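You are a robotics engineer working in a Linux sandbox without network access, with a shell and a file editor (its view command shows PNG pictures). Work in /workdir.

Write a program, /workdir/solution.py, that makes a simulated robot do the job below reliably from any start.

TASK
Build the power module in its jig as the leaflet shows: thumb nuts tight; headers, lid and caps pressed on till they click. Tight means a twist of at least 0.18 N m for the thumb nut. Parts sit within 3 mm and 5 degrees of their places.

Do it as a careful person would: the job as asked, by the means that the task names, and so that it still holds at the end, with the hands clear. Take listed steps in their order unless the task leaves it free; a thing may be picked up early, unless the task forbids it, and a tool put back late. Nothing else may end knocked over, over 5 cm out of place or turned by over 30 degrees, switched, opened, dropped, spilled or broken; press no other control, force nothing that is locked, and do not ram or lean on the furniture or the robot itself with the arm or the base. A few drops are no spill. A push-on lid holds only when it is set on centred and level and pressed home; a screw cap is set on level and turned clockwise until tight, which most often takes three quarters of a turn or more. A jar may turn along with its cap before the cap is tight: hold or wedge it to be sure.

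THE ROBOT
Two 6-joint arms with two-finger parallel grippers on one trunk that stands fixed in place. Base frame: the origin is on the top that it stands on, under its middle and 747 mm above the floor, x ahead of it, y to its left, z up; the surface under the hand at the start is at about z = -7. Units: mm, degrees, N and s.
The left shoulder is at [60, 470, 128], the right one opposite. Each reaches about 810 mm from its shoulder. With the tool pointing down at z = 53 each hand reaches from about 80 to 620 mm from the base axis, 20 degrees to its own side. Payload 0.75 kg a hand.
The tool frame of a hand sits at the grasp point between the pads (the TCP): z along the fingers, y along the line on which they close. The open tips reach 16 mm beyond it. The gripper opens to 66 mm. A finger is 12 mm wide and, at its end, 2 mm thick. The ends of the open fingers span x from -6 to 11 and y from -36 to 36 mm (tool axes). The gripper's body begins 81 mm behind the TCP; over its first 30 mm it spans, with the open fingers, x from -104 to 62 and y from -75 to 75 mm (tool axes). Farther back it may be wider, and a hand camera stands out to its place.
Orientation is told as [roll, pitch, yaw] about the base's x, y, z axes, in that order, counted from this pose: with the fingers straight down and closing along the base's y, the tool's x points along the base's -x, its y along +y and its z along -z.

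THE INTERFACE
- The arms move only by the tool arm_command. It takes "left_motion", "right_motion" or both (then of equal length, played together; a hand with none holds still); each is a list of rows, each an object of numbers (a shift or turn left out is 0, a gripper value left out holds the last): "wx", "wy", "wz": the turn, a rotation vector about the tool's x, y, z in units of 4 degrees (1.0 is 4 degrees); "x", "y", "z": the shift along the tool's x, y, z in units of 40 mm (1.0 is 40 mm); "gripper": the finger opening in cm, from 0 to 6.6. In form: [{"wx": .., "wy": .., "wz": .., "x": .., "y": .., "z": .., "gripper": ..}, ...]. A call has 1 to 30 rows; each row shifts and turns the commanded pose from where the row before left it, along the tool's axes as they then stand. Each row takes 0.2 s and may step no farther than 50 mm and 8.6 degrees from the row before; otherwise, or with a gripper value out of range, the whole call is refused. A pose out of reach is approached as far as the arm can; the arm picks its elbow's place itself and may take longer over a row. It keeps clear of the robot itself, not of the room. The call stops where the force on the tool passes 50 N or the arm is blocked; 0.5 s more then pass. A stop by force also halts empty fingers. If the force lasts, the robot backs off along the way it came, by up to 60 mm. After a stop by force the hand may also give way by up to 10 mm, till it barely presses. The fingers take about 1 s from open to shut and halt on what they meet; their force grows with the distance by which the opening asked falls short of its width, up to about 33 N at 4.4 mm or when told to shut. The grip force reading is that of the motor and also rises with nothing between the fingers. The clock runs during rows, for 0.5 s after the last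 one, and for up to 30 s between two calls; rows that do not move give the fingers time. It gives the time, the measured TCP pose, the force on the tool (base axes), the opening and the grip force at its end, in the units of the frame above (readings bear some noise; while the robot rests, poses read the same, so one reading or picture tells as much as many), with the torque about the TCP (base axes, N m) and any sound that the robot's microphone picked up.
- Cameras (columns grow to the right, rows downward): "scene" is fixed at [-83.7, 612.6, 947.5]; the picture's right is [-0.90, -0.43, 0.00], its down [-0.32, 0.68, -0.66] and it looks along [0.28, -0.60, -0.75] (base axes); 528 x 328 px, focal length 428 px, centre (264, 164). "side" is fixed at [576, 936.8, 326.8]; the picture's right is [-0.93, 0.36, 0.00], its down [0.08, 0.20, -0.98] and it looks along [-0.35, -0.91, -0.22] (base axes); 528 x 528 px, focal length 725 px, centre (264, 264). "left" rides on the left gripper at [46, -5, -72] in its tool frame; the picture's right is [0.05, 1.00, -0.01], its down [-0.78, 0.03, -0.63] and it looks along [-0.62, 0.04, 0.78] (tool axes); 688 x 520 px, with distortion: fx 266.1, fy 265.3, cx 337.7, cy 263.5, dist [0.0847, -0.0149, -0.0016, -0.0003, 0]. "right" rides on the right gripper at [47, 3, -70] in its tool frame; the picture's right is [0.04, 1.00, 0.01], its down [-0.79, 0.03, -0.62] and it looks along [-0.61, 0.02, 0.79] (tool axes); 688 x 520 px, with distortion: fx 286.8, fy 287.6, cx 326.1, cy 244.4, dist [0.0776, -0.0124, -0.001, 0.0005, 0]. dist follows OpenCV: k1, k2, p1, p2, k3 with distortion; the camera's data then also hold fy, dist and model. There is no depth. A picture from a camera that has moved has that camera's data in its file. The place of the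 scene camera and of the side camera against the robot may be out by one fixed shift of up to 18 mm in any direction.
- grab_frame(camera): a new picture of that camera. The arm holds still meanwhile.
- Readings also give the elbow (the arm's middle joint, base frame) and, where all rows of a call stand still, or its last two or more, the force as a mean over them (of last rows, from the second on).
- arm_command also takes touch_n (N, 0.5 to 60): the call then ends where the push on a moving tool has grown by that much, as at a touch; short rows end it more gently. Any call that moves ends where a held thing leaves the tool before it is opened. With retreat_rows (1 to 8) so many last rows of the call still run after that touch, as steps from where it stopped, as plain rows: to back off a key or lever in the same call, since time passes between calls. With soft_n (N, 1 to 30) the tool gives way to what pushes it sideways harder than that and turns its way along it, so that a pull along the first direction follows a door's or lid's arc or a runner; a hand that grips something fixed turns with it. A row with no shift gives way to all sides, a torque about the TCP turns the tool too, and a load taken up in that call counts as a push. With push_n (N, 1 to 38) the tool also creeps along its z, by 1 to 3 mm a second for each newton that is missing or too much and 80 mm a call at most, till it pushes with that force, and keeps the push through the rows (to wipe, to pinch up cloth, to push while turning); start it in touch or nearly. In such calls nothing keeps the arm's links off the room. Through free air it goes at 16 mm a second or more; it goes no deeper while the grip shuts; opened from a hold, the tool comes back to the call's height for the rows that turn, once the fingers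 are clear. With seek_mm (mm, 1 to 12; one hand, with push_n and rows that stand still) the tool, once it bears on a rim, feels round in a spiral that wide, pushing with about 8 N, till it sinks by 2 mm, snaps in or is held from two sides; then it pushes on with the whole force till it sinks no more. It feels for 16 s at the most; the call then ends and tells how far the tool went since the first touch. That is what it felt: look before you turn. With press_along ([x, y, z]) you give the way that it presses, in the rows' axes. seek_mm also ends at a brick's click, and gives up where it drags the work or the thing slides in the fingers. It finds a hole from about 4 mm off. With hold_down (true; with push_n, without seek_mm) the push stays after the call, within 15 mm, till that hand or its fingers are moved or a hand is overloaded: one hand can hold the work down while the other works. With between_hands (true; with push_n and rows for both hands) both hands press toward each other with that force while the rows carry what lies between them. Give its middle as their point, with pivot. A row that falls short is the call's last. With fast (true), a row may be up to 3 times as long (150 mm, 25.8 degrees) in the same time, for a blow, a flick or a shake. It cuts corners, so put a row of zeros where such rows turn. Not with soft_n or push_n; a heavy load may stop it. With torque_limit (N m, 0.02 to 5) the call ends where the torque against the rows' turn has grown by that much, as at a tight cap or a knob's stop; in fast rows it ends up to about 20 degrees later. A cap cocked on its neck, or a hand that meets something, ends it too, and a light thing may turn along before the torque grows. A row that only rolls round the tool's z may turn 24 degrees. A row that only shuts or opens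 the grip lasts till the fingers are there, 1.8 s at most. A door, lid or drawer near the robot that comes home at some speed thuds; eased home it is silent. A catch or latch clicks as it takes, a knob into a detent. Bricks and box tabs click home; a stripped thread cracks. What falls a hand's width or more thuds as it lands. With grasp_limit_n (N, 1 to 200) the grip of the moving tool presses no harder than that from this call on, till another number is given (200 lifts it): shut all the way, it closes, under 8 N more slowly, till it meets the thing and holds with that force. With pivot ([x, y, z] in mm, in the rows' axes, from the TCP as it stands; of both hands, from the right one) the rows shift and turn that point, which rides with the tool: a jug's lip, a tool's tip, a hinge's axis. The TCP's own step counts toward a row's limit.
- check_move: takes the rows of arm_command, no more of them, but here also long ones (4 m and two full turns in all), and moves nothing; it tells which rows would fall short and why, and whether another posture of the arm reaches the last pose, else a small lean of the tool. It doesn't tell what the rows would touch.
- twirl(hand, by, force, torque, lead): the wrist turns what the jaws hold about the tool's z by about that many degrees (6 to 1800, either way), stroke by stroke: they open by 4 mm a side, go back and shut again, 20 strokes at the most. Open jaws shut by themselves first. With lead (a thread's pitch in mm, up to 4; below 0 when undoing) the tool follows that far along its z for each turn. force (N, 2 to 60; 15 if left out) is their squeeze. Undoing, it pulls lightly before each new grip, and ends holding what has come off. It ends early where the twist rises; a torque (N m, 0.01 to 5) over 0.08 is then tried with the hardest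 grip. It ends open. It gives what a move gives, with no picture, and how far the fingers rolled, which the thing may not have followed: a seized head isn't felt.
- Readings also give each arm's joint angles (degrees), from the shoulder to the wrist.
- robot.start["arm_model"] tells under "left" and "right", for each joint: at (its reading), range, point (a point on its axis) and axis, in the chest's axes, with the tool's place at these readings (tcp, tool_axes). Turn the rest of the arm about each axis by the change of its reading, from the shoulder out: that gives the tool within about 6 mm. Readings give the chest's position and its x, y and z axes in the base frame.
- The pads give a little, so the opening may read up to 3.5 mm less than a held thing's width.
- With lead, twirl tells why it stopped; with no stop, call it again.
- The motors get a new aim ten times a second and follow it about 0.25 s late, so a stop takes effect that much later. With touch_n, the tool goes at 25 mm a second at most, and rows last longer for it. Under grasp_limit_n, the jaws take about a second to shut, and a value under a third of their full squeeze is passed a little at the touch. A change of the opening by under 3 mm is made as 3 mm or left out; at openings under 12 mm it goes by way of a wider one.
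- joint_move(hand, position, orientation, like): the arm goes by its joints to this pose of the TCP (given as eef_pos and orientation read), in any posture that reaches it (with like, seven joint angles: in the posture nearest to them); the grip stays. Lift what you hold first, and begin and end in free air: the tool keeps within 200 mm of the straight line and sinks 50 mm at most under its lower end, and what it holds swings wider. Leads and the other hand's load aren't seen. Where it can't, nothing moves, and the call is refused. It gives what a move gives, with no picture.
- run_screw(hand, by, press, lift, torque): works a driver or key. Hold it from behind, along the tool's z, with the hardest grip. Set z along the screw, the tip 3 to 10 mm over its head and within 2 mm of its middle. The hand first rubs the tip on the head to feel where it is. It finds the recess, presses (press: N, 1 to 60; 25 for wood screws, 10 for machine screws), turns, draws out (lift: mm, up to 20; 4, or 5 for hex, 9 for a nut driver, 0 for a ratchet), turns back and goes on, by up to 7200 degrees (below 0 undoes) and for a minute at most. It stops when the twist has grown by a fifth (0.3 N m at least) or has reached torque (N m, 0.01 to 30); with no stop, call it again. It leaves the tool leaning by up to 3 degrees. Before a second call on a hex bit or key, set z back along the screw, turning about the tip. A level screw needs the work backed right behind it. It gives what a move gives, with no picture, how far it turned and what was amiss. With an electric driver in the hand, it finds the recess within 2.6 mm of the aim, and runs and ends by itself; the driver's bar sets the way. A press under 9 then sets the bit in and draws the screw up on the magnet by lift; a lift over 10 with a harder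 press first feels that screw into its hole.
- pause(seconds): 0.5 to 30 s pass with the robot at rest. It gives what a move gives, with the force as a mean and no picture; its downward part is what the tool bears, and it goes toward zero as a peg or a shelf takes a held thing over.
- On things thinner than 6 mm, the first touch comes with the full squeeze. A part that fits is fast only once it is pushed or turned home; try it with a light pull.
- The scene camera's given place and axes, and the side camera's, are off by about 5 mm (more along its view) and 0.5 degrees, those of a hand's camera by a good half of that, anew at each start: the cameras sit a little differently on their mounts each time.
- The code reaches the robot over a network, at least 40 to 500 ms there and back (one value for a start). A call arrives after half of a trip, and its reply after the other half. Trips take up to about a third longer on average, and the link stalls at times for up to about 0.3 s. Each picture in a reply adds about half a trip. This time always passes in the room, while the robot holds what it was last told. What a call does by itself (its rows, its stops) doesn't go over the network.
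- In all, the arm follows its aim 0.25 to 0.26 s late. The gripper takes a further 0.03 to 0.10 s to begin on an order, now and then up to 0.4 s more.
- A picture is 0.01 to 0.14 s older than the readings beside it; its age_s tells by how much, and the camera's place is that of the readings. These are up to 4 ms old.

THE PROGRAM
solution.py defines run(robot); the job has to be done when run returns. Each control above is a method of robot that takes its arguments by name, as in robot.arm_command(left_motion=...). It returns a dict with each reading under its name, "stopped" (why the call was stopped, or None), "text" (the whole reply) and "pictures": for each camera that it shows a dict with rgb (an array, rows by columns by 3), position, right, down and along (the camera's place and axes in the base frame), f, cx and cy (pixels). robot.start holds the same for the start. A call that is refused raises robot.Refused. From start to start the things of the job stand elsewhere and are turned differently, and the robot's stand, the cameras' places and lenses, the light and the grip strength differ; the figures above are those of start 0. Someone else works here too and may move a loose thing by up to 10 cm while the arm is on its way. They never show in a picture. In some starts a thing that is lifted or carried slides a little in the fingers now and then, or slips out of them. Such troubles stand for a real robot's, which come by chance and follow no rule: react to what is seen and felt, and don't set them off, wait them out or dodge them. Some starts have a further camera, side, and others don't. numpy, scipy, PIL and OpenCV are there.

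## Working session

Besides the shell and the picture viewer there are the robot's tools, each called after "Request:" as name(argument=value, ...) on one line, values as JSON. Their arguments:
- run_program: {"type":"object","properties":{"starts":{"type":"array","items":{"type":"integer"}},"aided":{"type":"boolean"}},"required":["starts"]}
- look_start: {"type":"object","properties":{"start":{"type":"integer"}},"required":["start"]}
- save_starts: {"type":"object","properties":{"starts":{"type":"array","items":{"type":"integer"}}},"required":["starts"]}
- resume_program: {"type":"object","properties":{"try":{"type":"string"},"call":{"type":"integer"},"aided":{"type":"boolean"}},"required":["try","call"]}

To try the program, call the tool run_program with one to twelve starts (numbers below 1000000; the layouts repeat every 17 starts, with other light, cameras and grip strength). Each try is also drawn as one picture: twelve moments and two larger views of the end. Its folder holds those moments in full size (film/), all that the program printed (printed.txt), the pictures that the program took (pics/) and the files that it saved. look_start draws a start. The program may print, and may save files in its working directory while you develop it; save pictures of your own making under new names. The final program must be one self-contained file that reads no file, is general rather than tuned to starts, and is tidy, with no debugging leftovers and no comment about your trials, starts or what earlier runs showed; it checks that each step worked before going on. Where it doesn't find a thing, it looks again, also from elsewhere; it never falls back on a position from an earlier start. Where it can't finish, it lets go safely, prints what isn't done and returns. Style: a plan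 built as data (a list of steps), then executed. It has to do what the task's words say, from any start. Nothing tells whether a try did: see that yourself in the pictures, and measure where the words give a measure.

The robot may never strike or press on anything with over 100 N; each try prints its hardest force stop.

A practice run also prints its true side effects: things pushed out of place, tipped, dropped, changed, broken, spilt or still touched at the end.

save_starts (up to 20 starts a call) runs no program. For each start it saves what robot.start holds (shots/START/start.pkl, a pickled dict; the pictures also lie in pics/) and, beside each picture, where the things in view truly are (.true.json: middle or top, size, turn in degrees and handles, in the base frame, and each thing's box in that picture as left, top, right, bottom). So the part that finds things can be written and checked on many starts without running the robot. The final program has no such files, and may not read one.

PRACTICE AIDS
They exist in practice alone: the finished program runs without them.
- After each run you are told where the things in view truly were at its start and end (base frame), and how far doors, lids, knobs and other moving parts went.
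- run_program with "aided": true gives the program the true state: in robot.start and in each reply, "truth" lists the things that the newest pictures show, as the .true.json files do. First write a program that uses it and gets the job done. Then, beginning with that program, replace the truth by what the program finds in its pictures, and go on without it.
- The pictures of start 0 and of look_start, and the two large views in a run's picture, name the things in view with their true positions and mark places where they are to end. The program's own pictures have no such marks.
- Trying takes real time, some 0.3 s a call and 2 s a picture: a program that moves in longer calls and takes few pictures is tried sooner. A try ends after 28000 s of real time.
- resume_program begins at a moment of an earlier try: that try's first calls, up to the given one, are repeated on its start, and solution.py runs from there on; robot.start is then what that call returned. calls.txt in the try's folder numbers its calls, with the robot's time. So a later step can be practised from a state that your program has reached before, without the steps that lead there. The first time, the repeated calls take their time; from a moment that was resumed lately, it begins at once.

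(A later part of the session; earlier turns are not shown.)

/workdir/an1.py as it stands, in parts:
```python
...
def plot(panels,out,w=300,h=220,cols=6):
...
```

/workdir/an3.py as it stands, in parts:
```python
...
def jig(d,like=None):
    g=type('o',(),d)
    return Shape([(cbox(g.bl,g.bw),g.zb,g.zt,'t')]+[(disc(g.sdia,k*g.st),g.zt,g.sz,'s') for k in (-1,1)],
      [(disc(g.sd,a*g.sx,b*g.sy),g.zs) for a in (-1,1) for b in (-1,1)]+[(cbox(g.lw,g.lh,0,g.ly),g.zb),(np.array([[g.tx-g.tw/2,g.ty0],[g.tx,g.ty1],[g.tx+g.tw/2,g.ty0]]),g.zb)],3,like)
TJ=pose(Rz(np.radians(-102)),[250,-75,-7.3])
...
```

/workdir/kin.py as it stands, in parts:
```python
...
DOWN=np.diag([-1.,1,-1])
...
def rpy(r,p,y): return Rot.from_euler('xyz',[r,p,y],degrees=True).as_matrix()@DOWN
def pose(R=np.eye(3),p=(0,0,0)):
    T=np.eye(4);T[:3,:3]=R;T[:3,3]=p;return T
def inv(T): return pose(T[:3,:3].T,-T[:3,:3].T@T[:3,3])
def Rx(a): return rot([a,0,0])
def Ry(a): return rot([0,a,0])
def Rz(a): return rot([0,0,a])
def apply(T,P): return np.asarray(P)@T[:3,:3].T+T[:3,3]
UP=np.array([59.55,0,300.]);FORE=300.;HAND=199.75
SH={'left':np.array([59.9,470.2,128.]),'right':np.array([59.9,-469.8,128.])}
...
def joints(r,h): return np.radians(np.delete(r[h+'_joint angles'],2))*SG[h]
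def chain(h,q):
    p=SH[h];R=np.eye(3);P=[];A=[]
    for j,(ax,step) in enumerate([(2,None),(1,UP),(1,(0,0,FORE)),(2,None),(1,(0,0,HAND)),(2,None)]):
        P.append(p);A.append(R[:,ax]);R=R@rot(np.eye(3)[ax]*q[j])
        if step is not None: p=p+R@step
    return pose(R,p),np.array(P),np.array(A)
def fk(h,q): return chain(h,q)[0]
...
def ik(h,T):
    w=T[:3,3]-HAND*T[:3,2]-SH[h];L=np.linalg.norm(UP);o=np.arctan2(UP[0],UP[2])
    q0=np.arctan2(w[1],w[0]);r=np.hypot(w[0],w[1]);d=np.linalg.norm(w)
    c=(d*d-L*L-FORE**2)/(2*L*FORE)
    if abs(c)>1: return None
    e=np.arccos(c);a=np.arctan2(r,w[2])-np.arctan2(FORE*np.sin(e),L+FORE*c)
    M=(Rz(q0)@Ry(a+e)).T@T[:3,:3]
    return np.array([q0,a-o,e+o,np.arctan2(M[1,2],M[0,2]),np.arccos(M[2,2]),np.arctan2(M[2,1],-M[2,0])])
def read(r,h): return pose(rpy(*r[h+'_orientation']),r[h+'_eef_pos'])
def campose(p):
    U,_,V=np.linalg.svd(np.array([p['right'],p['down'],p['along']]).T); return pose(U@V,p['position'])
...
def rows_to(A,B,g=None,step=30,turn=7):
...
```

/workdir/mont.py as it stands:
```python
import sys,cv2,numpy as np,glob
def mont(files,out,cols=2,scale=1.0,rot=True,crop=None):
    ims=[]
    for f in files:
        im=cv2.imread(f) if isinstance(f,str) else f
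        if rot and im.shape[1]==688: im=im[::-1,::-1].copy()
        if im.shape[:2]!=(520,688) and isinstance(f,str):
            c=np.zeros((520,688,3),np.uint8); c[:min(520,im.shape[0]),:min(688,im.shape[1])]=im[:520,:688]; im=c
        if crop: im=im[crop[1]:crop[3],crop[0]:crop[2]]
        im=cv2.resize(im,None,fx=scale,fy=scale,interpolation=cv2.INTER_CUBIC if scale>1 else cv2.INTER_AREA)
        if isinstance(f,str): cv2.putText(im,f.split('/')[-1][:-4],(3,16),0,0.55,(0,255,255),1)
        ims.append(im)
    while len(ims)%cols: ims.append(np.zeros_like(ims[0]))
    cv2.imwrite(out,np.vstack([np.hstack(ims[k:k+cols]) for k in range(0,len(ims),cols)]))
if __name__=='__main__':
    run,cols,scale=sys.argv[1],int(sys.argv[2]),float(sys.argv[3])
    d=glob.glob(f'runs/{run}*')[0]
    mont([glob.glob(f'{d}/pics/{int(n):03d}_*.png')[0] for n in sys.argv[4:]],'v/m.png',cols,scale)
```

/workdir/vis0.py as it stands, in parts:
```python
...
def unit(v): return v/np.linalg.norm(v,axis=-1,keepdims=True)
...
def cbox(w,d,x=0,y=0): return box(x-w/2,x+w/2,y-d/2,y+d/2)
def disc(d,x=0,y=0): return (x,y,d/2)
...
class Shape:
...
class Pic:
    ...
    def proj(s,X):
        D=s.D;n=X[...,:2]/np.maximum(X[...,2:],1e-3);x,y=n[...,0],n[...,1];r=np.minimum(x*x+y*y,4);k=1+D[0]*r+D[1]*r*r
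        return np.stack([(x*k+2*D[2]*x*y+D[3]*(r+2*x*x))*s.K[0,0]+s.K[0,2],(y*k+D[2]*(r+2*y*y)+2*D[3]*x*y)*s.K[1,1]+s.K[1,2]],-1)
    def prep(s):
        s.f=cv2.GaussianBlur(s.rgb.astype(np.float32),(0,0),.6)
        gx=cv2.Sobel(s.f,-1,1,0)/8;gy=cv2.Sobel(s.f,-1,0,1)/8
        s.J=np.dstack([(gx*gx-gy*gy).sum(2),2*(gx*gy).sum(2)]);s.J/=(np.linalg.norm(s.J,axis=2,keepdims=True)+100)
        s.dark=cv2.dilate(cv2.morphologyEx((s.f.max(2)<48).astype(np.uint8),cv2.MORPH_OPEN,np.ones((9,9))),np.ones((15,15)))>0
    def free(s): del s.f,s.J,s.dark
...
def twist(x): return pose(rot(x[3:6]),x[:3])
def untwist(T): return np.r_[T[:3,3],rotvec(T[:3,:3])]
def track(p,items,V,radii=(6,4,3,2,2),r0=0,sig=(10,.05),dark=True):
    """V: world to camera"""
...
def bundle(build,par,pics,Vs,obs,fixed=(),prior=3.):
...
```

View /workdir/v/m.png

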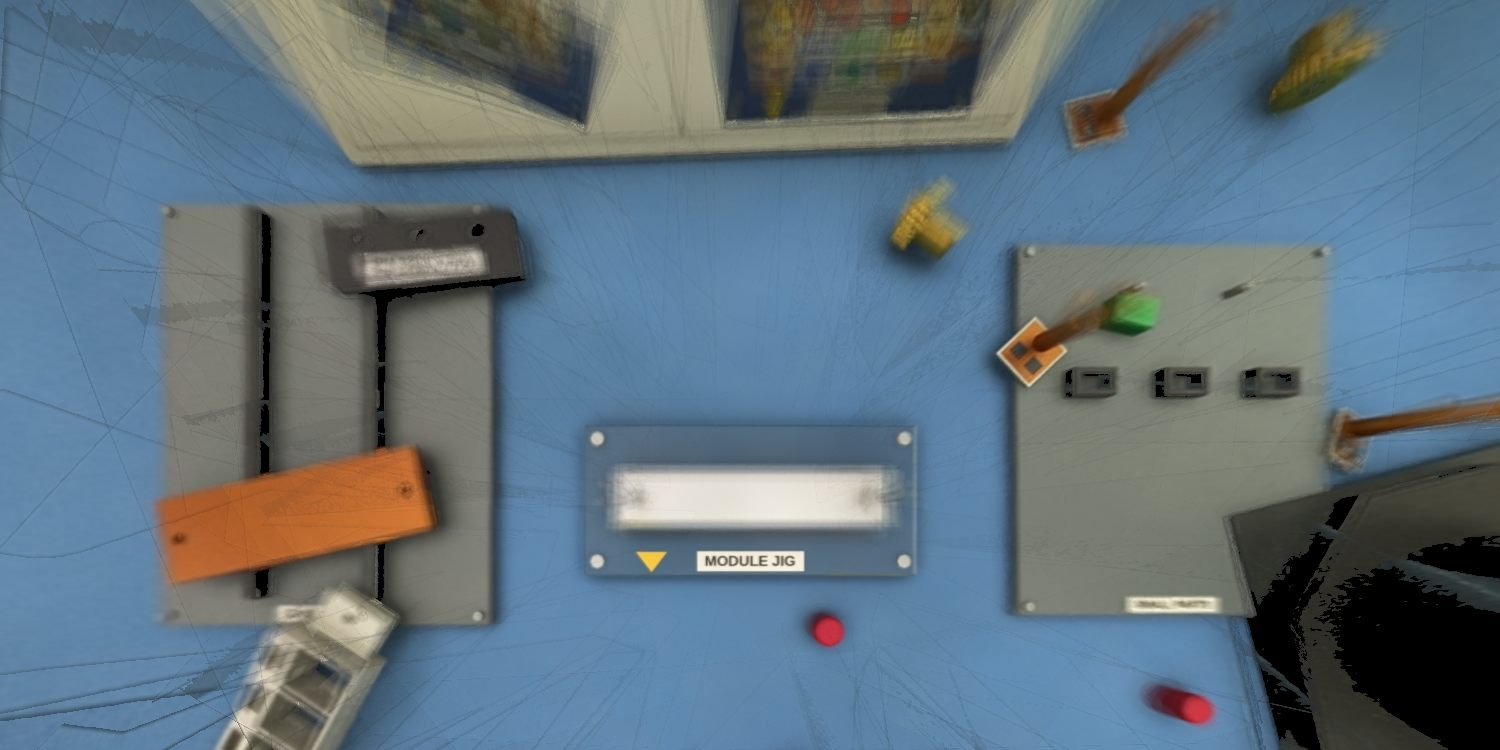

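```bash
cd /workdir; cat > an4.py <<'E'
from vis0 import *
from an3 import jig,TJ
import pickle,sys
np.set_printoptions(precision=2,suppress=True,linewidth=200)
def trays(d,like=None):
    g=type('o',(),d)
    return Shape([(cbox(g.kw,g.kd,g.kx+k*g.kp,g.ky),g.tz,g.kz,'t') for k in (-1,0,1)]+[(cbox(g.rw,g.rl,g.rx+k*g.rp,g.ry),g.tz,g.rz,'t') for k in (-1,1)]+[(cbox(165,55,-268,-8),9,16,''),(cbox(125,50,-195,148),4,22,'')],
      [(disc(g.td,g.lx+a*g.lsx,g.lyy+b*g.lsy),g.tzs) for a in (-1,1) for b in (-1,1)]+[(disc(g.td,g.qx+a*g.qsx,g.qy+b*g.qsy),g.tzs) for a,b in ((-1,-1),(-1,1),(1,1))]+[(cbox(g.qlw,g.qlh,g.qx,g.qly),g.tz)],4,like)
def build(d,like): return [(jig(d,like and like[0][0]),TJ),(trays(d,like and like[1][0]),TJ)]
if __name__=='__main__':
    par,idx,Vs,sc=pickle.load(open('jig0.pkl','rb'))
    par.update(bl=152.5,sz=36,kw=29,kd=18,kx=253,kp=53,ky=69,tz=5,kz=10,rw=6,rl=226,rx=-253,rp=35,ry=56,rz=11,td=6,lx=-255,lsx=92,lyy=51,lsy=120,tzs=6,qx=253,qsx=87,qy=42,qsy=105,qlw=52,qlh=9,qly=-62)
    L=[e for e in pickle.load(open(f'runs/003_start0/log.pkl','rb')) if 'pics' in e]
    pics=[Pic(L[i]['pics'][L[i]['h']]) for i in idx]
    for it in range(9):
        items=build(par,None);obs=[];sc=[]
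        for i,p in enumerate(pics):
            p.prep()
            if it in (0,4): Vs[i]=track(p,items[:1],inv(p.C),(8,8,6,5,4,3),45)[0]
            r=track(p,items,Vs[i],(5,4) if it<3 else (4,3,2));p.free()
            if r: Vs[i]=r[0]
            sc.append(r[2] if r else 0);obs.append(r[3] if r and r[2]>.45 else None)
        par=bundle(build,par,pics,Vs,obs,('zb','sx','sz'))
    print({k:round(float(v),2) for k,v in par.items()});print(np.array(sc))
    pickle.dump((par,idx,Vs,sc),open('jig1.pkl','wb'))
    items=build(par,None);out={}
    for s in (0,17,34):
        L=[e for e in pickle.load(open(f'runs/003_start{s}/log.pkl','rb')) if 'pics' in e];out[s]=[];D={'left':np.eye(4),'right':np.eye(4)}
        for i,e in enumerate(L):
            p=Pic(e['pics'][e['h']]);p.prep()
            rs=[track(p,items,inv(d@p.C),(10,8,6,5,4,3,2,2),50,(20,.1)) for d in (np.eye(4),D[e['h']])];rs=[r for r in rs if r]
            if not rs: continue
            r=max(rs,key=lambda r:r[2])
            if r[2]>.6: D[e['h']]=inv(r[0])@inv(p.C)
            out[s].append(dict(i=i,h=e['h'],C=p.C,V=r[0],H=r[1],sc=r[2],r={k:v for k,v in e['r'].items()},cmd=e['cmd']))
        print(s,np.array([o['sc'] for o in out[s]]))
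    pickle.dump(out,open('poses.pkl','wb'))
E
time python3 an4.py 2>&1 | tail -32
```

```text
median |e| 0.153 views 80
median |e| 0.137 views 80
median |e| 0.128 views 80
median |e| 0.112 views 78
median |e| 0.111 views 75
median |e| 0.11 views 75
median |e| 0.108 views 75
median |e| 0.107 views 75
median |e| 0.107 views 75
{'sx': 91.0, 'sy': 36.39, 'sd': 7.75, 'zs': 7.17, 'zb': 6.0, 'bl': 151.43, 'bw': 31.24, 'zt': 19.26, 'st': 65.54, 'sdia': 5.41, 'sz': 36.0, 'lw': 63.89, 'lh': 12.01, 'ly': -36.38, 'tx': -59.16, 'tw': 18.68, 'ty0': -30.8, 'ty1': -42.94, 'kw': 32.45, 'kd': 18.7, 'kx': 260.75, 'kp': 54.54, 'ky': 71.31, 'tz': 2.52, 'kz': 3.57, 'rw': 7.86, 'rl': 228.46, 'rx': -253.02, 'rp': 34.18, 'ry': 56.89, 'rz': 8.04, 'td': 4.98, 'lx': -255.41, 'lsx': 90.34, 'lyy': 51.66, 'lsy': 121.63, 'tzs': 3.49, 'qx': 257.63, 'qsx': 88.42, 'qy': 43.03, 'qsy': 107.2, 'qlw': 54.42, 'qlh': 9.44, 'qly': -63.22}
[0.42 0.78 0.75 0.62 0.59 0.7  0.43 0.87 0.73 0.75 0.8  0.85 0.73 0.62 0.42 0.86 0.58 0.58 0.82 0.77 0.82 0.81 0.88 0.67 0.82 0.68 0.7  0.6  0.44 0.75 0.81 0.76 0.77 0.42 0.68 0.68 0.72 0.79 0.68
 0.82 0.8  0.87 0.78 0.73 0.8  0.77 0.87 0.77 0.85 0.9  0.85 0.86 0.78 0.76 0.89 0.78 0.86 0.84 0.76 0.78 0.84 0.74 0.77 0.77 0.83 0.79 0.75 0.74 0.73 0.82 0.72 0.83 0.8  0.91 0.78 0.8  0.69 0.75
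 0.79 0.76]
0 [0.75 0.78 0.75 0.62 0.6  0.71 0.8  0.87 0.74 0.75 0.8  0.85 0.73 0.62 0.75 0.86 0.58 0.61 0.82 0.77 0.82 0.81 0.88 0.68 0.81 0.69 0.7  0.44 0.86 0.75 0.8  0.77 0.77 0.71 0.68 0.67 0.72 0.79 0.69
 0.82 0.32 0.42 0.33 0.62 0.41 0.48 0.4  0.45 0.49 0.41 0.47 0.65 0.7  0.62 0.66 0.56 0.5  0.39 0.42 0.56 0.85 0.83 0.84 0.83 0.84 0.83 0.83 0.85 0.81 0.82 0.84 0.86 0.87 0.86 0.86 0.84 0.83 0.85
 0.85 0.84 0.84 0.85 0.83 0.83 0.8  0.75 0.69 0.87 0.8  0.87 0.78 0.73 0.8  0.77 0.87 0.77 0.85 0.9  0.85 0.86 0.78 0.77 0.89 0.78 0.86 0.84 0.41 0.79 0.84 0.74 0.77 0.65 0.83 0.79 0.75 0.74 0.74
 0.82 0.72 0.83 0.8  0.91 0.78 0.67 0.7  0.75 0.79 0.76 0.32 0.4  0.29 0.52 0.21 0.51 0.28 0.58 0.32 0.42 0.6  0.23 0.54 0.35 0.36 0.34 0.5  0.4  0.19 0.38 0.4  0.41 0.42 0.33 0.4  0.25 0.4  0.4
 0.42 0.46 0.26 0.41 0.41 0.44 0.41 0.42 0.42 0.38 0.39 0.27 0.42 0.33 0.54 0.54 0.63 0.76 0.79 0.58]
17 [0.7  0.9  0.73 0.81 0.78 0.68 0.58 0.5  0.85 0.65 0.57 0.65 0.67 0.78 0.55 0.6  0.83 0.64 0.7  0.85 0.59 0.55 0.84 0.7  0.7  0.69 0.91 0.67 0.71 0.58 0.65 0.58 0.61 0.64 0.69 0.7  0.74 0.7  0.67
 0.89 0.5  0.56 0.64 0.68 0.52 0.64 0.57 0.67 0.53 0.59 0.54 0.72 0.64 0.58 0.67 0.57 0.27 0.54 0.59 0.65 0.9  0.89 0.88 0.89 0.88 0.89 0.89 0.87 0.83 0.89 0.89 0.9  0.88 0.9  0.9  0.91 0.89 0.89
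 0.91 0.9  0.89 0.88 0.79 0.73 0.61 0.62 0.62 0.89 0.57 0.59 0.71 0.63 0.51 0.56 0.48 0.56 0.53 0.45 0.57 0.68 0.64 0.65 0.63 0.52 0.49 0.53 0.44 0.6  0.51 0.57 0.48 0.35 0.46 0.56 0.64 0.53 0.62
 0.57 0.64 0.64 0.7  0.57 0.57 0.53 0.65 0.6  0.48 0.59 0.43 0.4  0.23 0.49 0.14 0.37 0.2  0.36 0.37 0.41 0.41 0.22 0.36 0.36 0.41 0.29 0.3  0.3  0.14 0.34 0.41 0.39 0.36 0.35 0.38 0.33 0.41 0.49
 0.43 0.52 0.5  0.39 0.42 0.49 0.41 0.47 0.4  0.43 0.36 0.34 0.4  0.45 0.43 0.46 0.52 0.5  0.44 0.35]
34 [0.72 0.89 0.74 0.78 0.78 0.67 0.58 0.78 0.85 0.62 0.58 0.64 0.63 0.77 0.54 0.57 0.83 0.64 0.77 0.87 0.67 0.75 0.87 0.72 0.77 0.64 0.91 0.87 0.71 0.64 0.61 0.59 0.74 0.65 0.71 0.72 0.75 0.77 0.64
 0.88 0.54 0.49 0.58 0.65 0.62 0.66 0.59 0.64 0.64 0.59 0.65 0.66 0.56 0.67 0.65 0.55 0.47 0.6  0.55 0.7  0.81 0.81 0.86 0.85 0.81 0.82 0.87 0.89 0.89 0.83 0.83 0.83 0.83 0.84 0.82 0.82 0.83 0.83
 0.82 0.83 0.83 0.81 0.75 0.73 0.67 0.66 0.66 0.81 0.67 0.78 0.71 0.8  0.67 0.72 0.72 0.83 0.74 0.8  0.85 0.83 0.75 0.75 0.85 0.71 0.79 0.75 0.67 0.88 0.9  0.81 0.74 0.53 0.73 0.68 0.73 0.74 0.72
 0.81 0.74 0.78 0.85 0.79 0.75 0.79 0.74 0.74 0.66 0.73 0.24 0.41 0.19 0.33 0.25 0.35 0.19 0.37 0.26 0.38 0.32 0.35 0.5  0.33 0.4  0.26 0.35 0.4  0.28 0.33 0.54 0.58 0.61 0.58 0.58 0.57 0.59 0.59
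 0.61 0.61 0.6  0.61 0.6  0.6  0.62 0.62 0.61 0.61 0.61 0.55 0.61 0.65 0.73 0.77 0.82 0.81 0.81 0.59]
real	1m13.088s
user	1m11.190s
sys	0m2.076s
```

```bash
cd /workdir; cat > an5.py <<'E'
from vis0 import *
from an3 import jig,TJ
import pickle,sys
np.set_printoptions(precision=2,suppress=True,linewidth=200)
par,idx,Vs,sc=pickle.load(open('jig1.pkl','rb'))
items=[(jig(par),TJ)];out={}
for s in (0,17,34):
    L=[e for e in pickle.load(open(f'runs/003_start{s}/log.pkl','rb')) if 'pics' in e];out[s]=[];D={'left':np.eye(4),'right':np.eye(4)}
    for i,e in enumerate(L):
        p=Pic(e['pics'][e['h']]);p.prep()
        rs=[track(p,items,inv(d@p.C),(10,8,6,5,4,3,2,2),50,(20,.1)) for d in (np.eye(4),D[e['h']])];rs=[r for r in rs if r]
        o=dict(i=i,h=e['h'],C=p.C,sc=0,r={k:v for k,v in e['r'].items()},cmd=e['cmd']);out[s].append(o)
        if not rs: continue
        r=max(rs,key=lambda r:r[2])
        if r[2]>.75 and len(r[3][0][0])>150: D[e['h']]=inv(r[0])@inv(p.C);o.update(V=r[0],H=r[1],sc=r[2])
pickle.dump(out,open('poses.pkl','wb'))
E
python3 an5.py
cat > an6.py <<'E'
from vis0 import *
from an3 import TJ
from an1 import plot
import pickle,sys
from scipy.optimize import least_squares
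np.set_printoptions(precision=2,suppress=True,linewidth=200)
def grav(h,q):
    T,P,A=chain(h,q)
    coms=[(1,.8,P[1]+.68*(P[2]-P[1])),(2,.32,P[2]+.35*(P[4]-P[2])),(3,.41,P[2]+.84*(P[4]-P[2])),(4,.115,P[4]+.23*(T[:3,3]-P[4])),(5,.84,apply(T,[-10,0,-95]))]
    return np.array([sum(m*np.cross(c-P[j],[0,0,-9.81e-3])@A[j] for k,m,c in coms if k>=j) for j in range(6)])
out=pickle.load(open('poses.pkl','rb'));P=[]
for s in out:
  for h in ('right','left'):
    O=[o for o in out[s] if o['h']==h]
    X=twist(np.mean([untwist(inv(read(o['r'],h))@o['C']) for o in O],0))
    qp=None;st=np.zeros(6)
    for o in O:
        o['q']=ik(h,o['C']@inv(X));o['g']=grav(h,o['q'])
        if qp is not None: st=np.clip(st+np.degrees(o['q']-qp)/.15,-1,1)
        o['d']=st;qp=o['q']
    O=[o for o in O if o['sc']>.75]
    def err(x):
        E=[]
        for o in O:
            C=fk(h,o['q']+np.radians(x[:6]+x[6:12]*o['g']+x[12:18]*o['d']+x[31:37]*np.tanh(o['g']/.05)))@X@twist(x[18:24]*[1,1,1,.0175,.0175,.0175])
            M=o['V']@TJ;M[:3,3]*=1+x[30]/100
            E.append(untwist(M@inv(inv(C)@TJ@twist(x[24:30]*[1,1,1,.0175,.0175,.0175]))))
        return np.array(E)
    Ls=[np.linalg.cholesky(np.linalg.inv(np.linalg.inv(o['H'])+np.diag([.2]*3+[.002]*3)**2)).T for o in O]
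    sg=np.r_[[3]*6,[2]*6,[1]*6,[3]*3,[.4]*3,[30]*3,.1,.1,3,2,[.5]*6]
    r=least_squares(lambda x:np.r_[np.concatenate([l@e for l,e in zip(Ls,err(x))]),x/sg],np.zeros(37),loss='soft_l1',f_scale=1.5,max_nfev=12);x=r.x
    print(s,h,len(O),'chi',np.sqrt((r.fun**2).mean()).round(2),'\n off',x[:6],'flex',x[6:12],'\n dir',x[12:18],'sgn',x[31:],'\n cam',x[18:24],'jig',x[24:31])
    E=err(x);print(' res',np.median(abs(E),0)*[1,1,1,57,57,57]*1.5)
E
python3 an6.py
```

```text
0 right 73 chi 4.18 
 off [ 0.72 -0.08  0.01  0.76 -1.25  0.63] flex [ 0.    0.07  0.22 -0.05 -0.05  0.  ] 
 dir [-0.03 -0.06 -0.03  0.04 -0.01 -0.01] sgn [-0.   -0.08  0.01  0.23 -0.06  0.04] 
 cam [ 0.02 -0.7  -0.14 -0.07 -0.25  0.63] jig [-0.16  0.11  0.18 -0.02 -1.68 -0.21  1.  ]
 res [1.33 2.47 0.69 0.21 0.28 0.2 ]
0 left 72 chi 2.25 
 off [ 0.29  0.76 -0.19 -2.66  0.25  2.09] flex [ 0.   -0.12  0.   -0.1  -0.04  0.  ] 
 dir [ 0.01 -0.02 -0.01  0.17  0.05 -0.  ] sgn [ 0.    0.73 -0.18  0.33  0.07  0.02] 
 cam [-0.35 -2.16 -1.54  0.28 -1.59  1.46] jig [-0.28  0.07  0.15 -0.45  0.25 -2.4   2.72]
 res [1.24 1.2  1.09 0.43 0.16 0.18]
17 right 29 chi 0.9 
 off [ 0.33 -0.68  0.99  0.94 -1.12  1.51] flex [-0.    0.08 -0.2   0.69  0.03  0.  ] 
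 dir [ 0.01 -0.   -0.01 -0.    0.01  0.  ] sgn [-0.   -0.35  0.49 -0.01  0.03 -0.  ] 
 cam [ 0.05 -2.05 -0.48 -0.17 -0.49  0.29] jig [-3.03  0.53 -0.23  0.1  -0.72 -1.92  5.  ]
 res [0.68 0.55 0.35 0.09 0.1  0.1 ]
17 left 1 chi 1.78 
 off [-0.21  0.    0.02 -0.27 -0.03  0.07] flex [ 0.    0.02  0.07 -0.01 -0.    0.  ] 
 dir [ 0.2   0.   -0.02 -0.27 -0.03 -0.07] sgn [-0.    0.    0.02 -0.19 -0.03  0.  ] 
 cam [-0.02 -0.01  0.   -0.15 -0.19 -0.03] jig [0.01 0.02 0.01 0.03 0.09 0.07 0.01]
 res [5.7  6.64 0.06 2.34 2.44 0.52]
34 right 33 chi 2.08 
 off [ 0.81 -0.15  0.06  0.63 -1.8   1.  ] flex [ 0.   -0.    0.27 -0.01  0.04  0.  ] 
 dir [-0.04 -0.01 -0.04 -0.02 -0.05  0.02] sgn [ 0.   -0.16  0.06  0.1  -0.15  0.08] 
 cam [ 0.3  -1.36 -0.3  -0.02 -0.05  0.58] jig [-0.09  0.02  0.16  0.22 -0.8  -0.85  1.77]
 res [0.89 1.04 1.06 0.18 0.14 0.17]
34 left 66 chi 1.18 
 off [ 0.57  0.44 -0.24 -3.02  0.22  2.99] flex [-0.   -0.04  0.01 -0.14 -0.07 -0.01] 
 dir [-0.01 -0.01  0.01 -0.03 -0.01 -0.  ] sgn [ 0.    0.38 -0.22  0.06  0.05 -0.14] 
 cam [ 0.94 -0.82 -0.61  0.02 -0.83  1.79] jig [-0.24  0.1   0.07  0.06  0.18 -2.65  3.43]
 res [0.77 0.54 0.49 0.11 0.12 0.09]
```

```bash
cd /workdir; python3 - <<'E'
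s=open('an6.py').read()
s=s.replace("out=pickle.load","""def gn(f,x,sg,n=5):
    for it in range(n):
        r=f(x);J=np.stack([(f(x+e*1e-3)-r)*1e3 for e in np.eye(len(x))],1);dx=0*x
        for k in range(6):
            e=(r+J@dx).reshape(-1,6);w=np.repeat(1/(1+(e*e).mean(1)/2),6) if k or it else np.ones(len(r))
            A=J.T@(J*w[:,None])+np.diag(sg**-2.);dx=-np.linalg.solve(A,J.T@(w*r)+x/sg**2)
        x=x+dx
    return x,f(x),np.sqrt(np.diag(np.linalg.inv(A)))
out=pickle.load""")
s=s.replace("r=least_squares(lambda x:np.r_[np.concatenate([l@e for l,e in zip(Ls,err(x))]),x/sg],np.zeros(37),loss='soft_l1',f_scale=1.5,max_nfev=12);x=r.x","x,r,sd=gn(lambda x:np.concatenate([l@e for l,e in zip(Ls,err(x))]),np.zeros(37),sg,3)")
s=s.replace("np.sqrt((r.fun**2).mean()).round(2)","np.median(abs(r))*1.5")
s+="    if s==0: print(' sd',sd)\n"
open('an6.py','w').write(s)
E
python3 an6.py
```

```text
0 right 73 chi 0.41937270246460734 
 off [ 1.   -0.6   0.35  0.92 -1.07  2.59] flex [ 0.    0.01 -0.09  0.16 -0.06 -0.02] 
 dir [-0.    0.   -0.01  0.   -0.01  0.  ] sgn [ 0.   -0.02  0.01  0.01  0.02  0.  ] 
 cam [ 0.48 -3.91 -3.02 -0.28  0.1   0.14] jig [-8.01 -1.83  4.51  0.44 -0.08 -1.28  4.66]
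 res [0.31 0.33 0.13 0.08 0.07 0.03]
 sd [ 1.86  0.51  0.56  0.04  0.07  0.4   2.    0.01  0.07  0.21  0.22  1.96  0.01  0.01  0.01  0.01  0.01  0.02  0.36  0.26  0.37  0.03  0.24  0.31  3.32 14.08  0.97  0.05  0.09  1.85  0.06  0.5   0.49
  0.49  0.03  0.03  0.13]
0 left 72 chi 0.5207323451520918 
 off [ 1.19 -0.1   0.15 -2.69  0.46  4.59] flex [ 0.   -0.   -0.1   0.17 -0.14 -0.05] 
 dir [ 0.   -0.   -0.01  0.01  0.   -0.  ] sgn [ 0.   -0.    0.    0.    0.02 -0.05] 
 cam [-1.84 -2.36 -4.2   0.14 -0.23 -0.05] jig [-4.49  6.87  3.35  0.    0.08 -2.02  4.49]
 res [0.49 0.6  0.29 0.15 0.18 0.06]
 sd [ 1.73  0.53  0.59  0.04  0.09  0.4   2.    0.01  0.08  0.32  0.26  1.96  0.01  0.    0.01  0.01  0.01  0.02  0.35  0.39  0.52  0.03  0.25  0.31  9.25 14.77  1.28  0.06  0.08  1.73  0.08  0.5   0.49
  0.49  0.04  0.04  0.13]
17 right 29 chi 0.4587539344317405 
 off [ 0.98 -0.38  0.63  0.99 -1.07  2.01] flex [ 0.   -0.01 -0.19  0.13  0.21  0.08] 
 dir [ 0.    0.01  0.   -0.01  0.01  0.  ] sgn [ 0.   -0.01  0.02  0.01  0.01  0.1 ] 
 cam [-0.48 -2.11  0.17 -0.16 -0.16 -0.07] jig [-9.11 -2.19  3.76  0.27 -0.1  -1.31  4.86]
 res [0.4  0.38 0.26 0.1  0.1  0.06]
17 left 1 chi 0.028368435567123648 
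 off [-0.09  0.01 -0.05 -2.64 -0.24  0.5 ] flex [ 0.    0.03 -0.09 -0.06 -0.01  0.  ] 
 dir [ 0.01  0.    0.01 -0.29 -0.03 -0.06] sgn [ 0.    0.   -0.   -0.06 -0.01  0.  ] 
 cam [ 0.04 -0.08 -0.01 -0.03 -0.04 -0.02] jig [ 7.   -2.92  4.66  0.    0.    0.71  0.02]
 res [0.06 0.05 0.   0.01 0.02 0.01]
34 right 33 chi 0.36049831367592944 
 off [ 0.96 -0.38  0.5   1.02 -1.18  2.14] flex [ 0.   -0.   -0.13  0.3   0.16  0.04] 
 dir [-0.01  0.01  0.01 -0.01  0.01 -0.  ] sgn [ 0.   -0.01  0.01  0.01  0.01  0.03] 
 cam [ 0.06 -2.84 -3.04 -0.09  0.17  0.13] jig [-8.78 -2.24  2.82  0.28 -0.11 -1.28  4.63]
 res [0.42 0.35 0.37 0.08 0.08 0.04]
34 left 66 chi 0.4807417249344031 
 off [ 1.26  0.03 -0.88 -2.74  0.62  4.95] flex [ 0.    0.    0.1  -0.04 -0.04  0.01] 
 dir [-0.   -0.   -0.   -0.01  0.   -0.  ] sgn [ 0.    0.   -0.02 -0.01 -0.06  0.  ] 
 cam [-0.11  0.18 -1.48  0.11  0.22  0.27] jig [-4.34  7.46  2.91  0.3   0.18 -2.13  4.74]
 res [0.36 0.4  0.23 0.11 0.12 0.07]
```

```bash
cd /workdir
cat > solution.py <<'E'
import sys; sys.path.insert(0,'/workdir')
import pickle,time
from kin import *
np.set_printoptions(precision=2,suppress=True,linewidth=200)
LOG=[]
OFF={'right':np.radians([0,-.6,.15,.92,-1.07,2.59]),'left':np.radians([0.5,-.1,0,-2.69,.46,4.59])}
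def run(robot):
    last=robot.start
    cmd={h:read(last,h) for h in ('left','right')}
    def go(h,T,g=None,hold=1,tag=''):
        nonlocal last
        rows=rows_to(cmd[h],T,g,40,8)+[dict(x=0)]*hold
        for k in range(0,len(rows),30): last=robot.arm_command(**{h+'_motion':rows[k:k+30]})
        cmd[h]=T
        if last['stopped']: print(last['stopped']);cmd[h]=read(last,h)
        LOG.append(dict(h=h,cmd=T,r=last,tag=tag))
    def jm(h,T):
        nonlocal last
        t=time.time();c=last['clock']
        last=robot.joint_move(hand=h,position=list(T[:3,3]),orientation=list(Rot.from_matrix(T[:3,:3]@DOWN).as_euler('xyz',degrees=True)))
        cmd[h]=T;LOG.append(dict(h=h,cmd=T,r=last,tag='jm'))
        print('jm',last['clock']-c,time.time()-t,np.degrees(joints(last,h)-ik(h,T)),last['stopped'],[k for k in last if not k.startswith(('left_','right_'))])
    def pic(c):
        LOG[-1].setdefault('pics',{})[c]=robot.grab_frame(camera=c)['pictures'][c]
    rng=np.random.default_rng(1)
    for h,parts in (('right',dict(S=[300,-266,14],N=[386,-217,5],g=[306,-328,2],C=[163,-97,0],K=[262,-340,0],J=[250,-80,10])),('left',dict(P=[313,196,8],H=[199,226,7],L=[448,82,4],J=[250,-80,10]))):
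        home=cmd[h]
        T=pose(rpy(0,0,0),[250,-80 if h=='right' else 60,150]);jm(h,T);go(h,T);print(np.degrees(joints(last,h)-ik(h,T)))
        for i in range(6): go(h,T,hold=0,tag='rest');pic(h)
        q=ik(h,T)
        for d in [.15]*14+[-.15]*18+[.3]*8:
            q=q+np.radians(d);go(h,fk(h,q),hold=0,tag='ramp')
        for name,c in parts.items():
            c=np.array(c,float);views=[]
            while len(views)<12:
                az=np.arctan2(*(c-SH[h])[1::-1]);yaw=rng.uniform(-2.7,2.7)
                R=Rz(az+yaw)@Ry(rng.uniform(-0.7,0.5))@Rx(rng.uniform(-0.3,0.3))@DOWN
                d=rng.uniform(115,150)+(25 if name in 'PHLKJ' else 0)
                p=c-R@(np.array([46,0,-72])+d*np.array([-0.15,0,0.99]))
                T=pose(R,p);q=ik(h,T)
                if q is None or q[2]<np.radians(35) or not .35<q[4]<2.1 or abs(q[3])>1.4 or abs(q[5])>2.8: continue
                B=apply(T,[[0,36,16],[0,-36,16],[62,0,-75],[-104,0,-105],[20,75,-81],[20,-75,-81],[-20,75,-81],[-20,-75,-81],[0,0,-200]])
                if B[:,2].min()<(42 if name in 'SNgKJ' else 30) or np.hypot(*B[:,:2].T).min()<130 or (B[:,0]-.2*B[:,1]-.5*B[:,2]).max()>460 or np.hypot(*(B-SH[h])[:,:2].T).min()<150: continue
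                views.append((q[5],q))
            for _,q in sorted(views,key=lambda v:v[0]*(1 if ik(h,cmd[h])[5]<0 else -1)):
                T=fk(h,q-OFF[h]);M=fk(h,(q+ik(h,cmd[h]))/2);M[2,3]+=25
                if ik(h,M) is not None: go(h,M,hold=0)
                go(h,T,hold=2,tag=name);pic(h)
        go(h,pose(cmd[h][:3,:3],cmd[h][:3,3]+[0,0,60]))
        jm(h,pose(rpy(0,0,0),[330,-430 if h=='right' else 430,150]))
        go(h,pose(rpy(0,50,0),[330,-560 if h=='right' else 430,110]))
        for g in (50,40,30,20,10,0,66): go(h,cmd[h],g,4,tag='fing');pic(h)
        jm(h,home)
    pickle.dump(LOG,open('log.pkl','wb'))
E
```

```text
(no output)
```

Request:
run_program(starts=[0])

```text
start 0: the program ran to its end; ended at 543 s after 504 calls; force stops 0; side effects: none; picture: runs/004_start0/film.png
truly, at the start (base frame, mm): copper base plate middle [313.0, 196.0, 8.0], turned -92.0 degrees; module housing middle [199.0, 226.0, 7.0], turned 133.0 degrees; chip substrate middle [437.0, -349.0, 10.0], turned 180.0 degrees; chip substrate middle [300.0, -266.0, 16.0], turned -151.0 degrees; chip substrate middle [194.0, -455.0, 13.0], turned -128.0 degrees; thumb nut middle [427.0, -471.0, 5.0], turned -18.0 degrees; thumb nut middle [386.0, -217.0, 5.0], turned -141.0 degrees; blue signal header middle [40.0, -145.0, -4.0], turned 38.0 degrees; green signal header middle [306.0, -328.0, 2.0], turned 152.0 degrees; yellow signal header middle [0.0, -193.0, -4.0], turned 30.0 degrees; module lid middle [448.0, 82.0, 4.0], turned -96.0 degrees; terminal cap middle [59.0, -305.0, -1.0], turned -160.0 degrees; terminal cap middle [163.0, -97.0, -1.0], turned -75.0 degrees; terminal cap middle [75.0, -53.0, -1.0], turned -23.0 degrees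; leaflet middle [573.0, -106.0, 125.0], turned -102.0 degrees
truly, at the end (base frame, mm): copper base plate middle [313.0, 196.0, 8.0], turned -92.0 degrees; module housing middle [199.0, 226.0, 7.0], turned 133.0 degrees; chip substrate middle [437.0, -349.0, 10.0], turned 180.0 degrees; chip substrate middle [300.0, -266.0, 16.0], turned -151.0 degrees; chip substrate middle [194.0, -455.0, 13.0], turned -128.0 degrees; thumb nut middle [427.0, -471.0, 5.0], turned -18.0 degrees; thumb nut middle [386.0, -217.0, 5.0], turned -141.0 degrees; blue signal header middle [40.0, -145.0, -4.0], turned 38.0 degrees; green signal header middle [306.0, -328.0, 2.0], turned 152.0 degrees; yellow signal header middle [0.0, -193.0, -4.0], turned 30.0 degrees; module lid middle [448.0, 82.0, 4.0], turned -96.0 degrees; terminal cap middle [59.0, -305.0, -1.0], turned -160.0 degrees; terminal cap middle [163.0, -97.0, -1.0], turned -75.0 degrees; terminal cap middle [75.0, -53.0, -1.0], turned -23.0 degrees; leaflet middle [573.0, -106.0, 125.0], turned -102.0 degrees
jm 1.8 0.8441267013549805 [-0.2   0.39  0.99  0.2   0.32 -0.6 ] None ['stopped', 'text', 'clock', 'chest position', 'chest axes', 'pictures']
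[-0.2   0.39  0.99  0.2   0.12 -0.6 ]
jm 2.2999999999999545 1.0297753810882568 [ 0.32  1.15 -0.16 -0.1   0.31  0.62] None ['stopped', 'text', 'clock', 'chest position', 'chest axes', 'pictures']
jm 1.8000000000000114 0.6662530899047852 [-0.35  1.27  0.9  -0.09  0.36 -0.63] None ['stopped', 'text', 'clock', 'chest position', 'chest axes', 'pictures']
jm 2.1999999999999886 0.9390149116516113 [ 0.14  0.27  1.21 -0.1   0.03  0.64] None ['stopped', 'text', 'clock', 'chest position', 'chest axes', 'pictures']
[ 0.14  0.37  1.21 -0.1   0.03  0.54]
jm 2.5 1.2488369941711426 [-0.33  1.04 -0.15 -0.1   0.21 -0.33] None ['stopped', 'text', 'clock', 'chest position', 'chest axes', 'pictures']
jm 1.6000000000000227 0.680368185043335 [-0.28  1.36  0.92 -0.01  0.31 -0.06] None ['stopped', 'text', 'clock', 'chest position', 'chest axes', 'pictures']
```

```bash
cd /workdir; cat > an7.py <<'E'
from vis0 import *
from an1 import plot
import pickle
L=pickle.load(open('runs/004_start0/log.pkl','rb'));P=[]
for h in ('right','left'):
    R=[e for e in L if e['h']==h and e['tag']=='rest']
    print(np.array([np.r_[e['r'][h+'_eef_pos'],e['r'][h+'_orientation'],untwist(inv(campose(R[0]['pics'][h]))@campose(e['pics'][h]))*[1,1,1,57,57,57]] for e in R]))
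    R=[e for e in L if e['h']==h and e['tag']=='ramp']
    qc=np.degrees([ik(h,e['cmd']) for e in R]);q=np.degrees([ik(h,read(e['r'],h)) for e in R]);qj=np.degrees([joints(e['r'],h) for e in R])
    for j in range(6): P.append((f'{h}{j}',np.r_[qc[:,j],qc[:,j]]-qc[0,j],np.r_[q[:,j],qj[:,j]]-qc[0,j],np.arange(80)>=40))
    R=[e for e in L if e['h']==h and 'pics' in e]
    a=np.array([untwist(inv(read(e['r'],h))@campose(e['pics'][h])) for e in R]);X=twist(a.mean(0))
    print('cam-read',np.std([untwist(inv(read(e['r'],h))@campose(e['pics'][h])@inv(X)) for e in R],0)*[1,1,1,57,57,57])
    d=np.degrees([ik(h,campose(e['pics'][h])@inv(X))-joints(e['r'],h) for e in R]);print('cam-j',d.mean(0),d.std(0))
    d=np.degrees([ik(h,read(e['r'],h))-joints(e['r'],h) for e in R]);print('read-j',d.mean(0),d.std(0))
    d=np.array([untwist(inv(fk(h,joints(e['r'],h)))@read(e['r'],h)) for e in R])*[1,1,1,57,57,57];print('read-fk',d.mean(0),d.std(0))
    print(np.std([e['r']['chest position'] for e in R],0))
plot(P,'v/m.png')
E
python3 an7.py
```

```text
[[249.   -84.8  142.1   -1.3    0.8    0.3    0.     0.     0.     0.     0.     0.  ]
 [249.   -84.8  142.1   -1.3    0.8    0.3    0.     0.     0.     0.     0.     0.  ]
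 [249.   -84.8  142.1   -1.3    0.8    0.3    0.     0.     0.     0.     0.     0.  ]
 [249.   -84.8  142.1   -1.3    0.8    0.3    0.     0.     0.    -0.     0.     0.  ]
 [249.   -84.8  142.1   -1.3    0.8    0.3    0.     0.     0.    -0.     0.     0.  ]
 [249.   -84.8  142.1   -1.3    0.8    0.3   -0.     0.08   0.06  -0.     0.     0.  ]]
cam-read [0.17 0.17 0.14 0.04 0.03 0.03]
cam-j [-0.04 -0.01  0.01 -0.    0.01  0.  ] [0.04 0.04 0.05 0.07 0.06 0.06]
read-j [-0.04 -0.01  0.   -0.01  0.01  0.01] [0.04 0.04 0.05 0.07 0.06 0.07]
read-fk [-0.08 -0.04 -0.09 -0.01 -0.05  0.05] [0.27 0.29 0.22 0.05 0.04 0.05]
[0. 0. 0.]
[[248.7  64.5 141.4   1.3   0.7  -0.3   0.    0.    0.    0.    0.    0. ]
 [248.7  64.5 141.4   1.3   0.7  -0.3   0.    0.    0.    0.    0.    0. ]
 [248.7  64.5 141.4   1.3   0.7  -0.3   0.    0.    0.   -0.   -0.   -0. ]
 [248.7  64.5 141.4   1.3   0.7  -0.3   0.    0.    0.   -0.   -0.   -0. ]
 [248.7  64.5 141.4   1.3   0.7  -0.3   0.    0.    0.   -0.   -0.   -0. ]
 [248.7  64.5 141.4   1.3   0.7  -0.3   0.    0.    0.   -0.   -0.   -0. ]]
cam-read [0.17 0.16 0.14 0.04 0.03 0.03]
cam-j [-0.01  0.04 -0.08  0.    0.02 -0.06] [0.03 0.05 0.08 0.05 0.08 0.05]
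read-j [-0.01  0.03 -0.08  0.01  0.01 -0.06] [0.04 0.05 0.06 0.05 0.07 0.06]
read-fk [-0.16 -0.14 -0.11  0.01 -0.05 -0.05] [0.24 0.28 0.28 0.06 0.04 0.05]
[0. 0. 0.]
```

View /workdir/v/m.png

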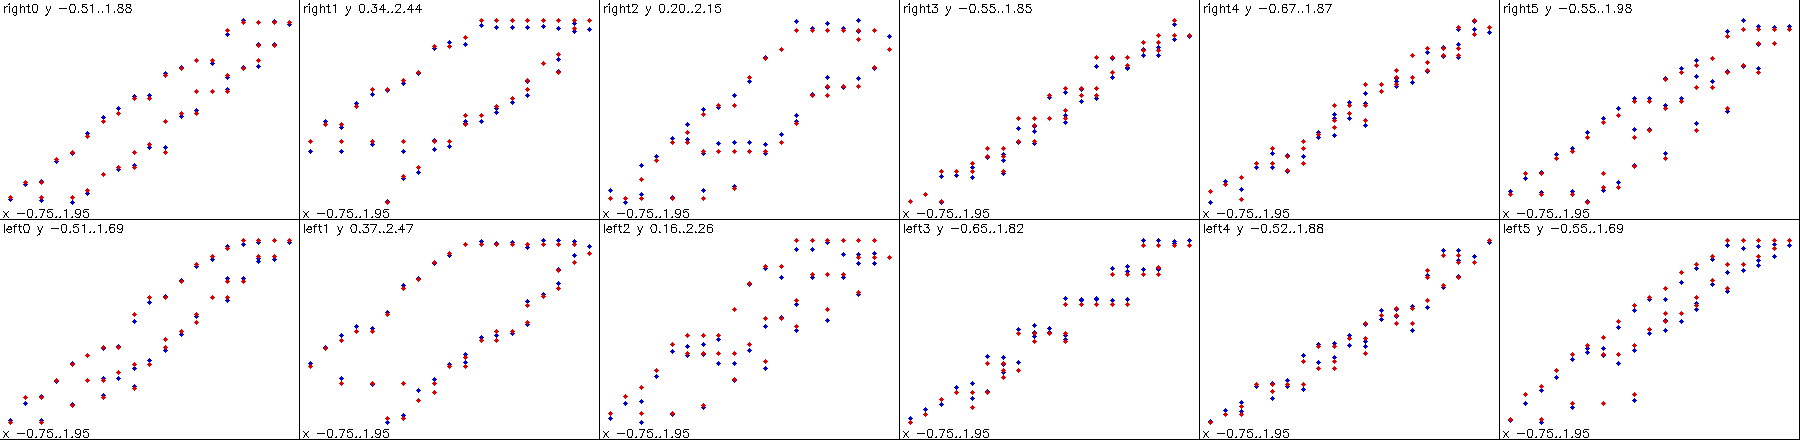

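```bash
cd /workdir; cat > an8.py <<'E'
from vis0 import *
from mont import mont
import pickle
L=pickle.load(open('runs/004_start0/log.pkl','rb'))
OFF={'right':np.radians([0,-.6,.15,.92,-1.07,2.59]),'left':np.radians([0.5,-.1,0,-2.69,.46,4.59])}
def look(p,C,c,half,n=230):
    z=unit(c-C[:3,3]);x=unit(np.cross(z,[0,0,1.]));y=np.cross(z,x);a=np.linspace(-half,half,n)
    P=c+a[None,:,None]*x+a[:,None,None]*y
    return cv2.remap(p.rgb[...,::-1],p.proj(apply(inv(C),P)).astype(np.float32),None,cv2.INTER_CUBIC)
if __name__=='__main__':
  ims=[]
  for name,c,half in (('S',[300,-266,14],30),('N',[386,-217,5],27),('g',[306,-328,2],22),('C',[163,-97,0],18),('L',[448,82,4],60),('K',[270,-340,0],60)):
    for e in [e for e in L if e['tag']==name][::1][::1][:12][::1][0:12:1][::1]:
        h=e['h'];p=Pic(e['pics'][h]);T=read(e['r'],h);C=fk(h,ik(h,T)+OFF[h])@inv(T)@p.C
        ims.append(look(p,C,np.array(c,float),half))
    ims[-12:]=[ims[-12+k] for k in (0,1,3,5,6,8,10,11)]
  mont(ims,'v/m.png',8,1,False)
E
python3 an8.py
```

```text
(no output)
```

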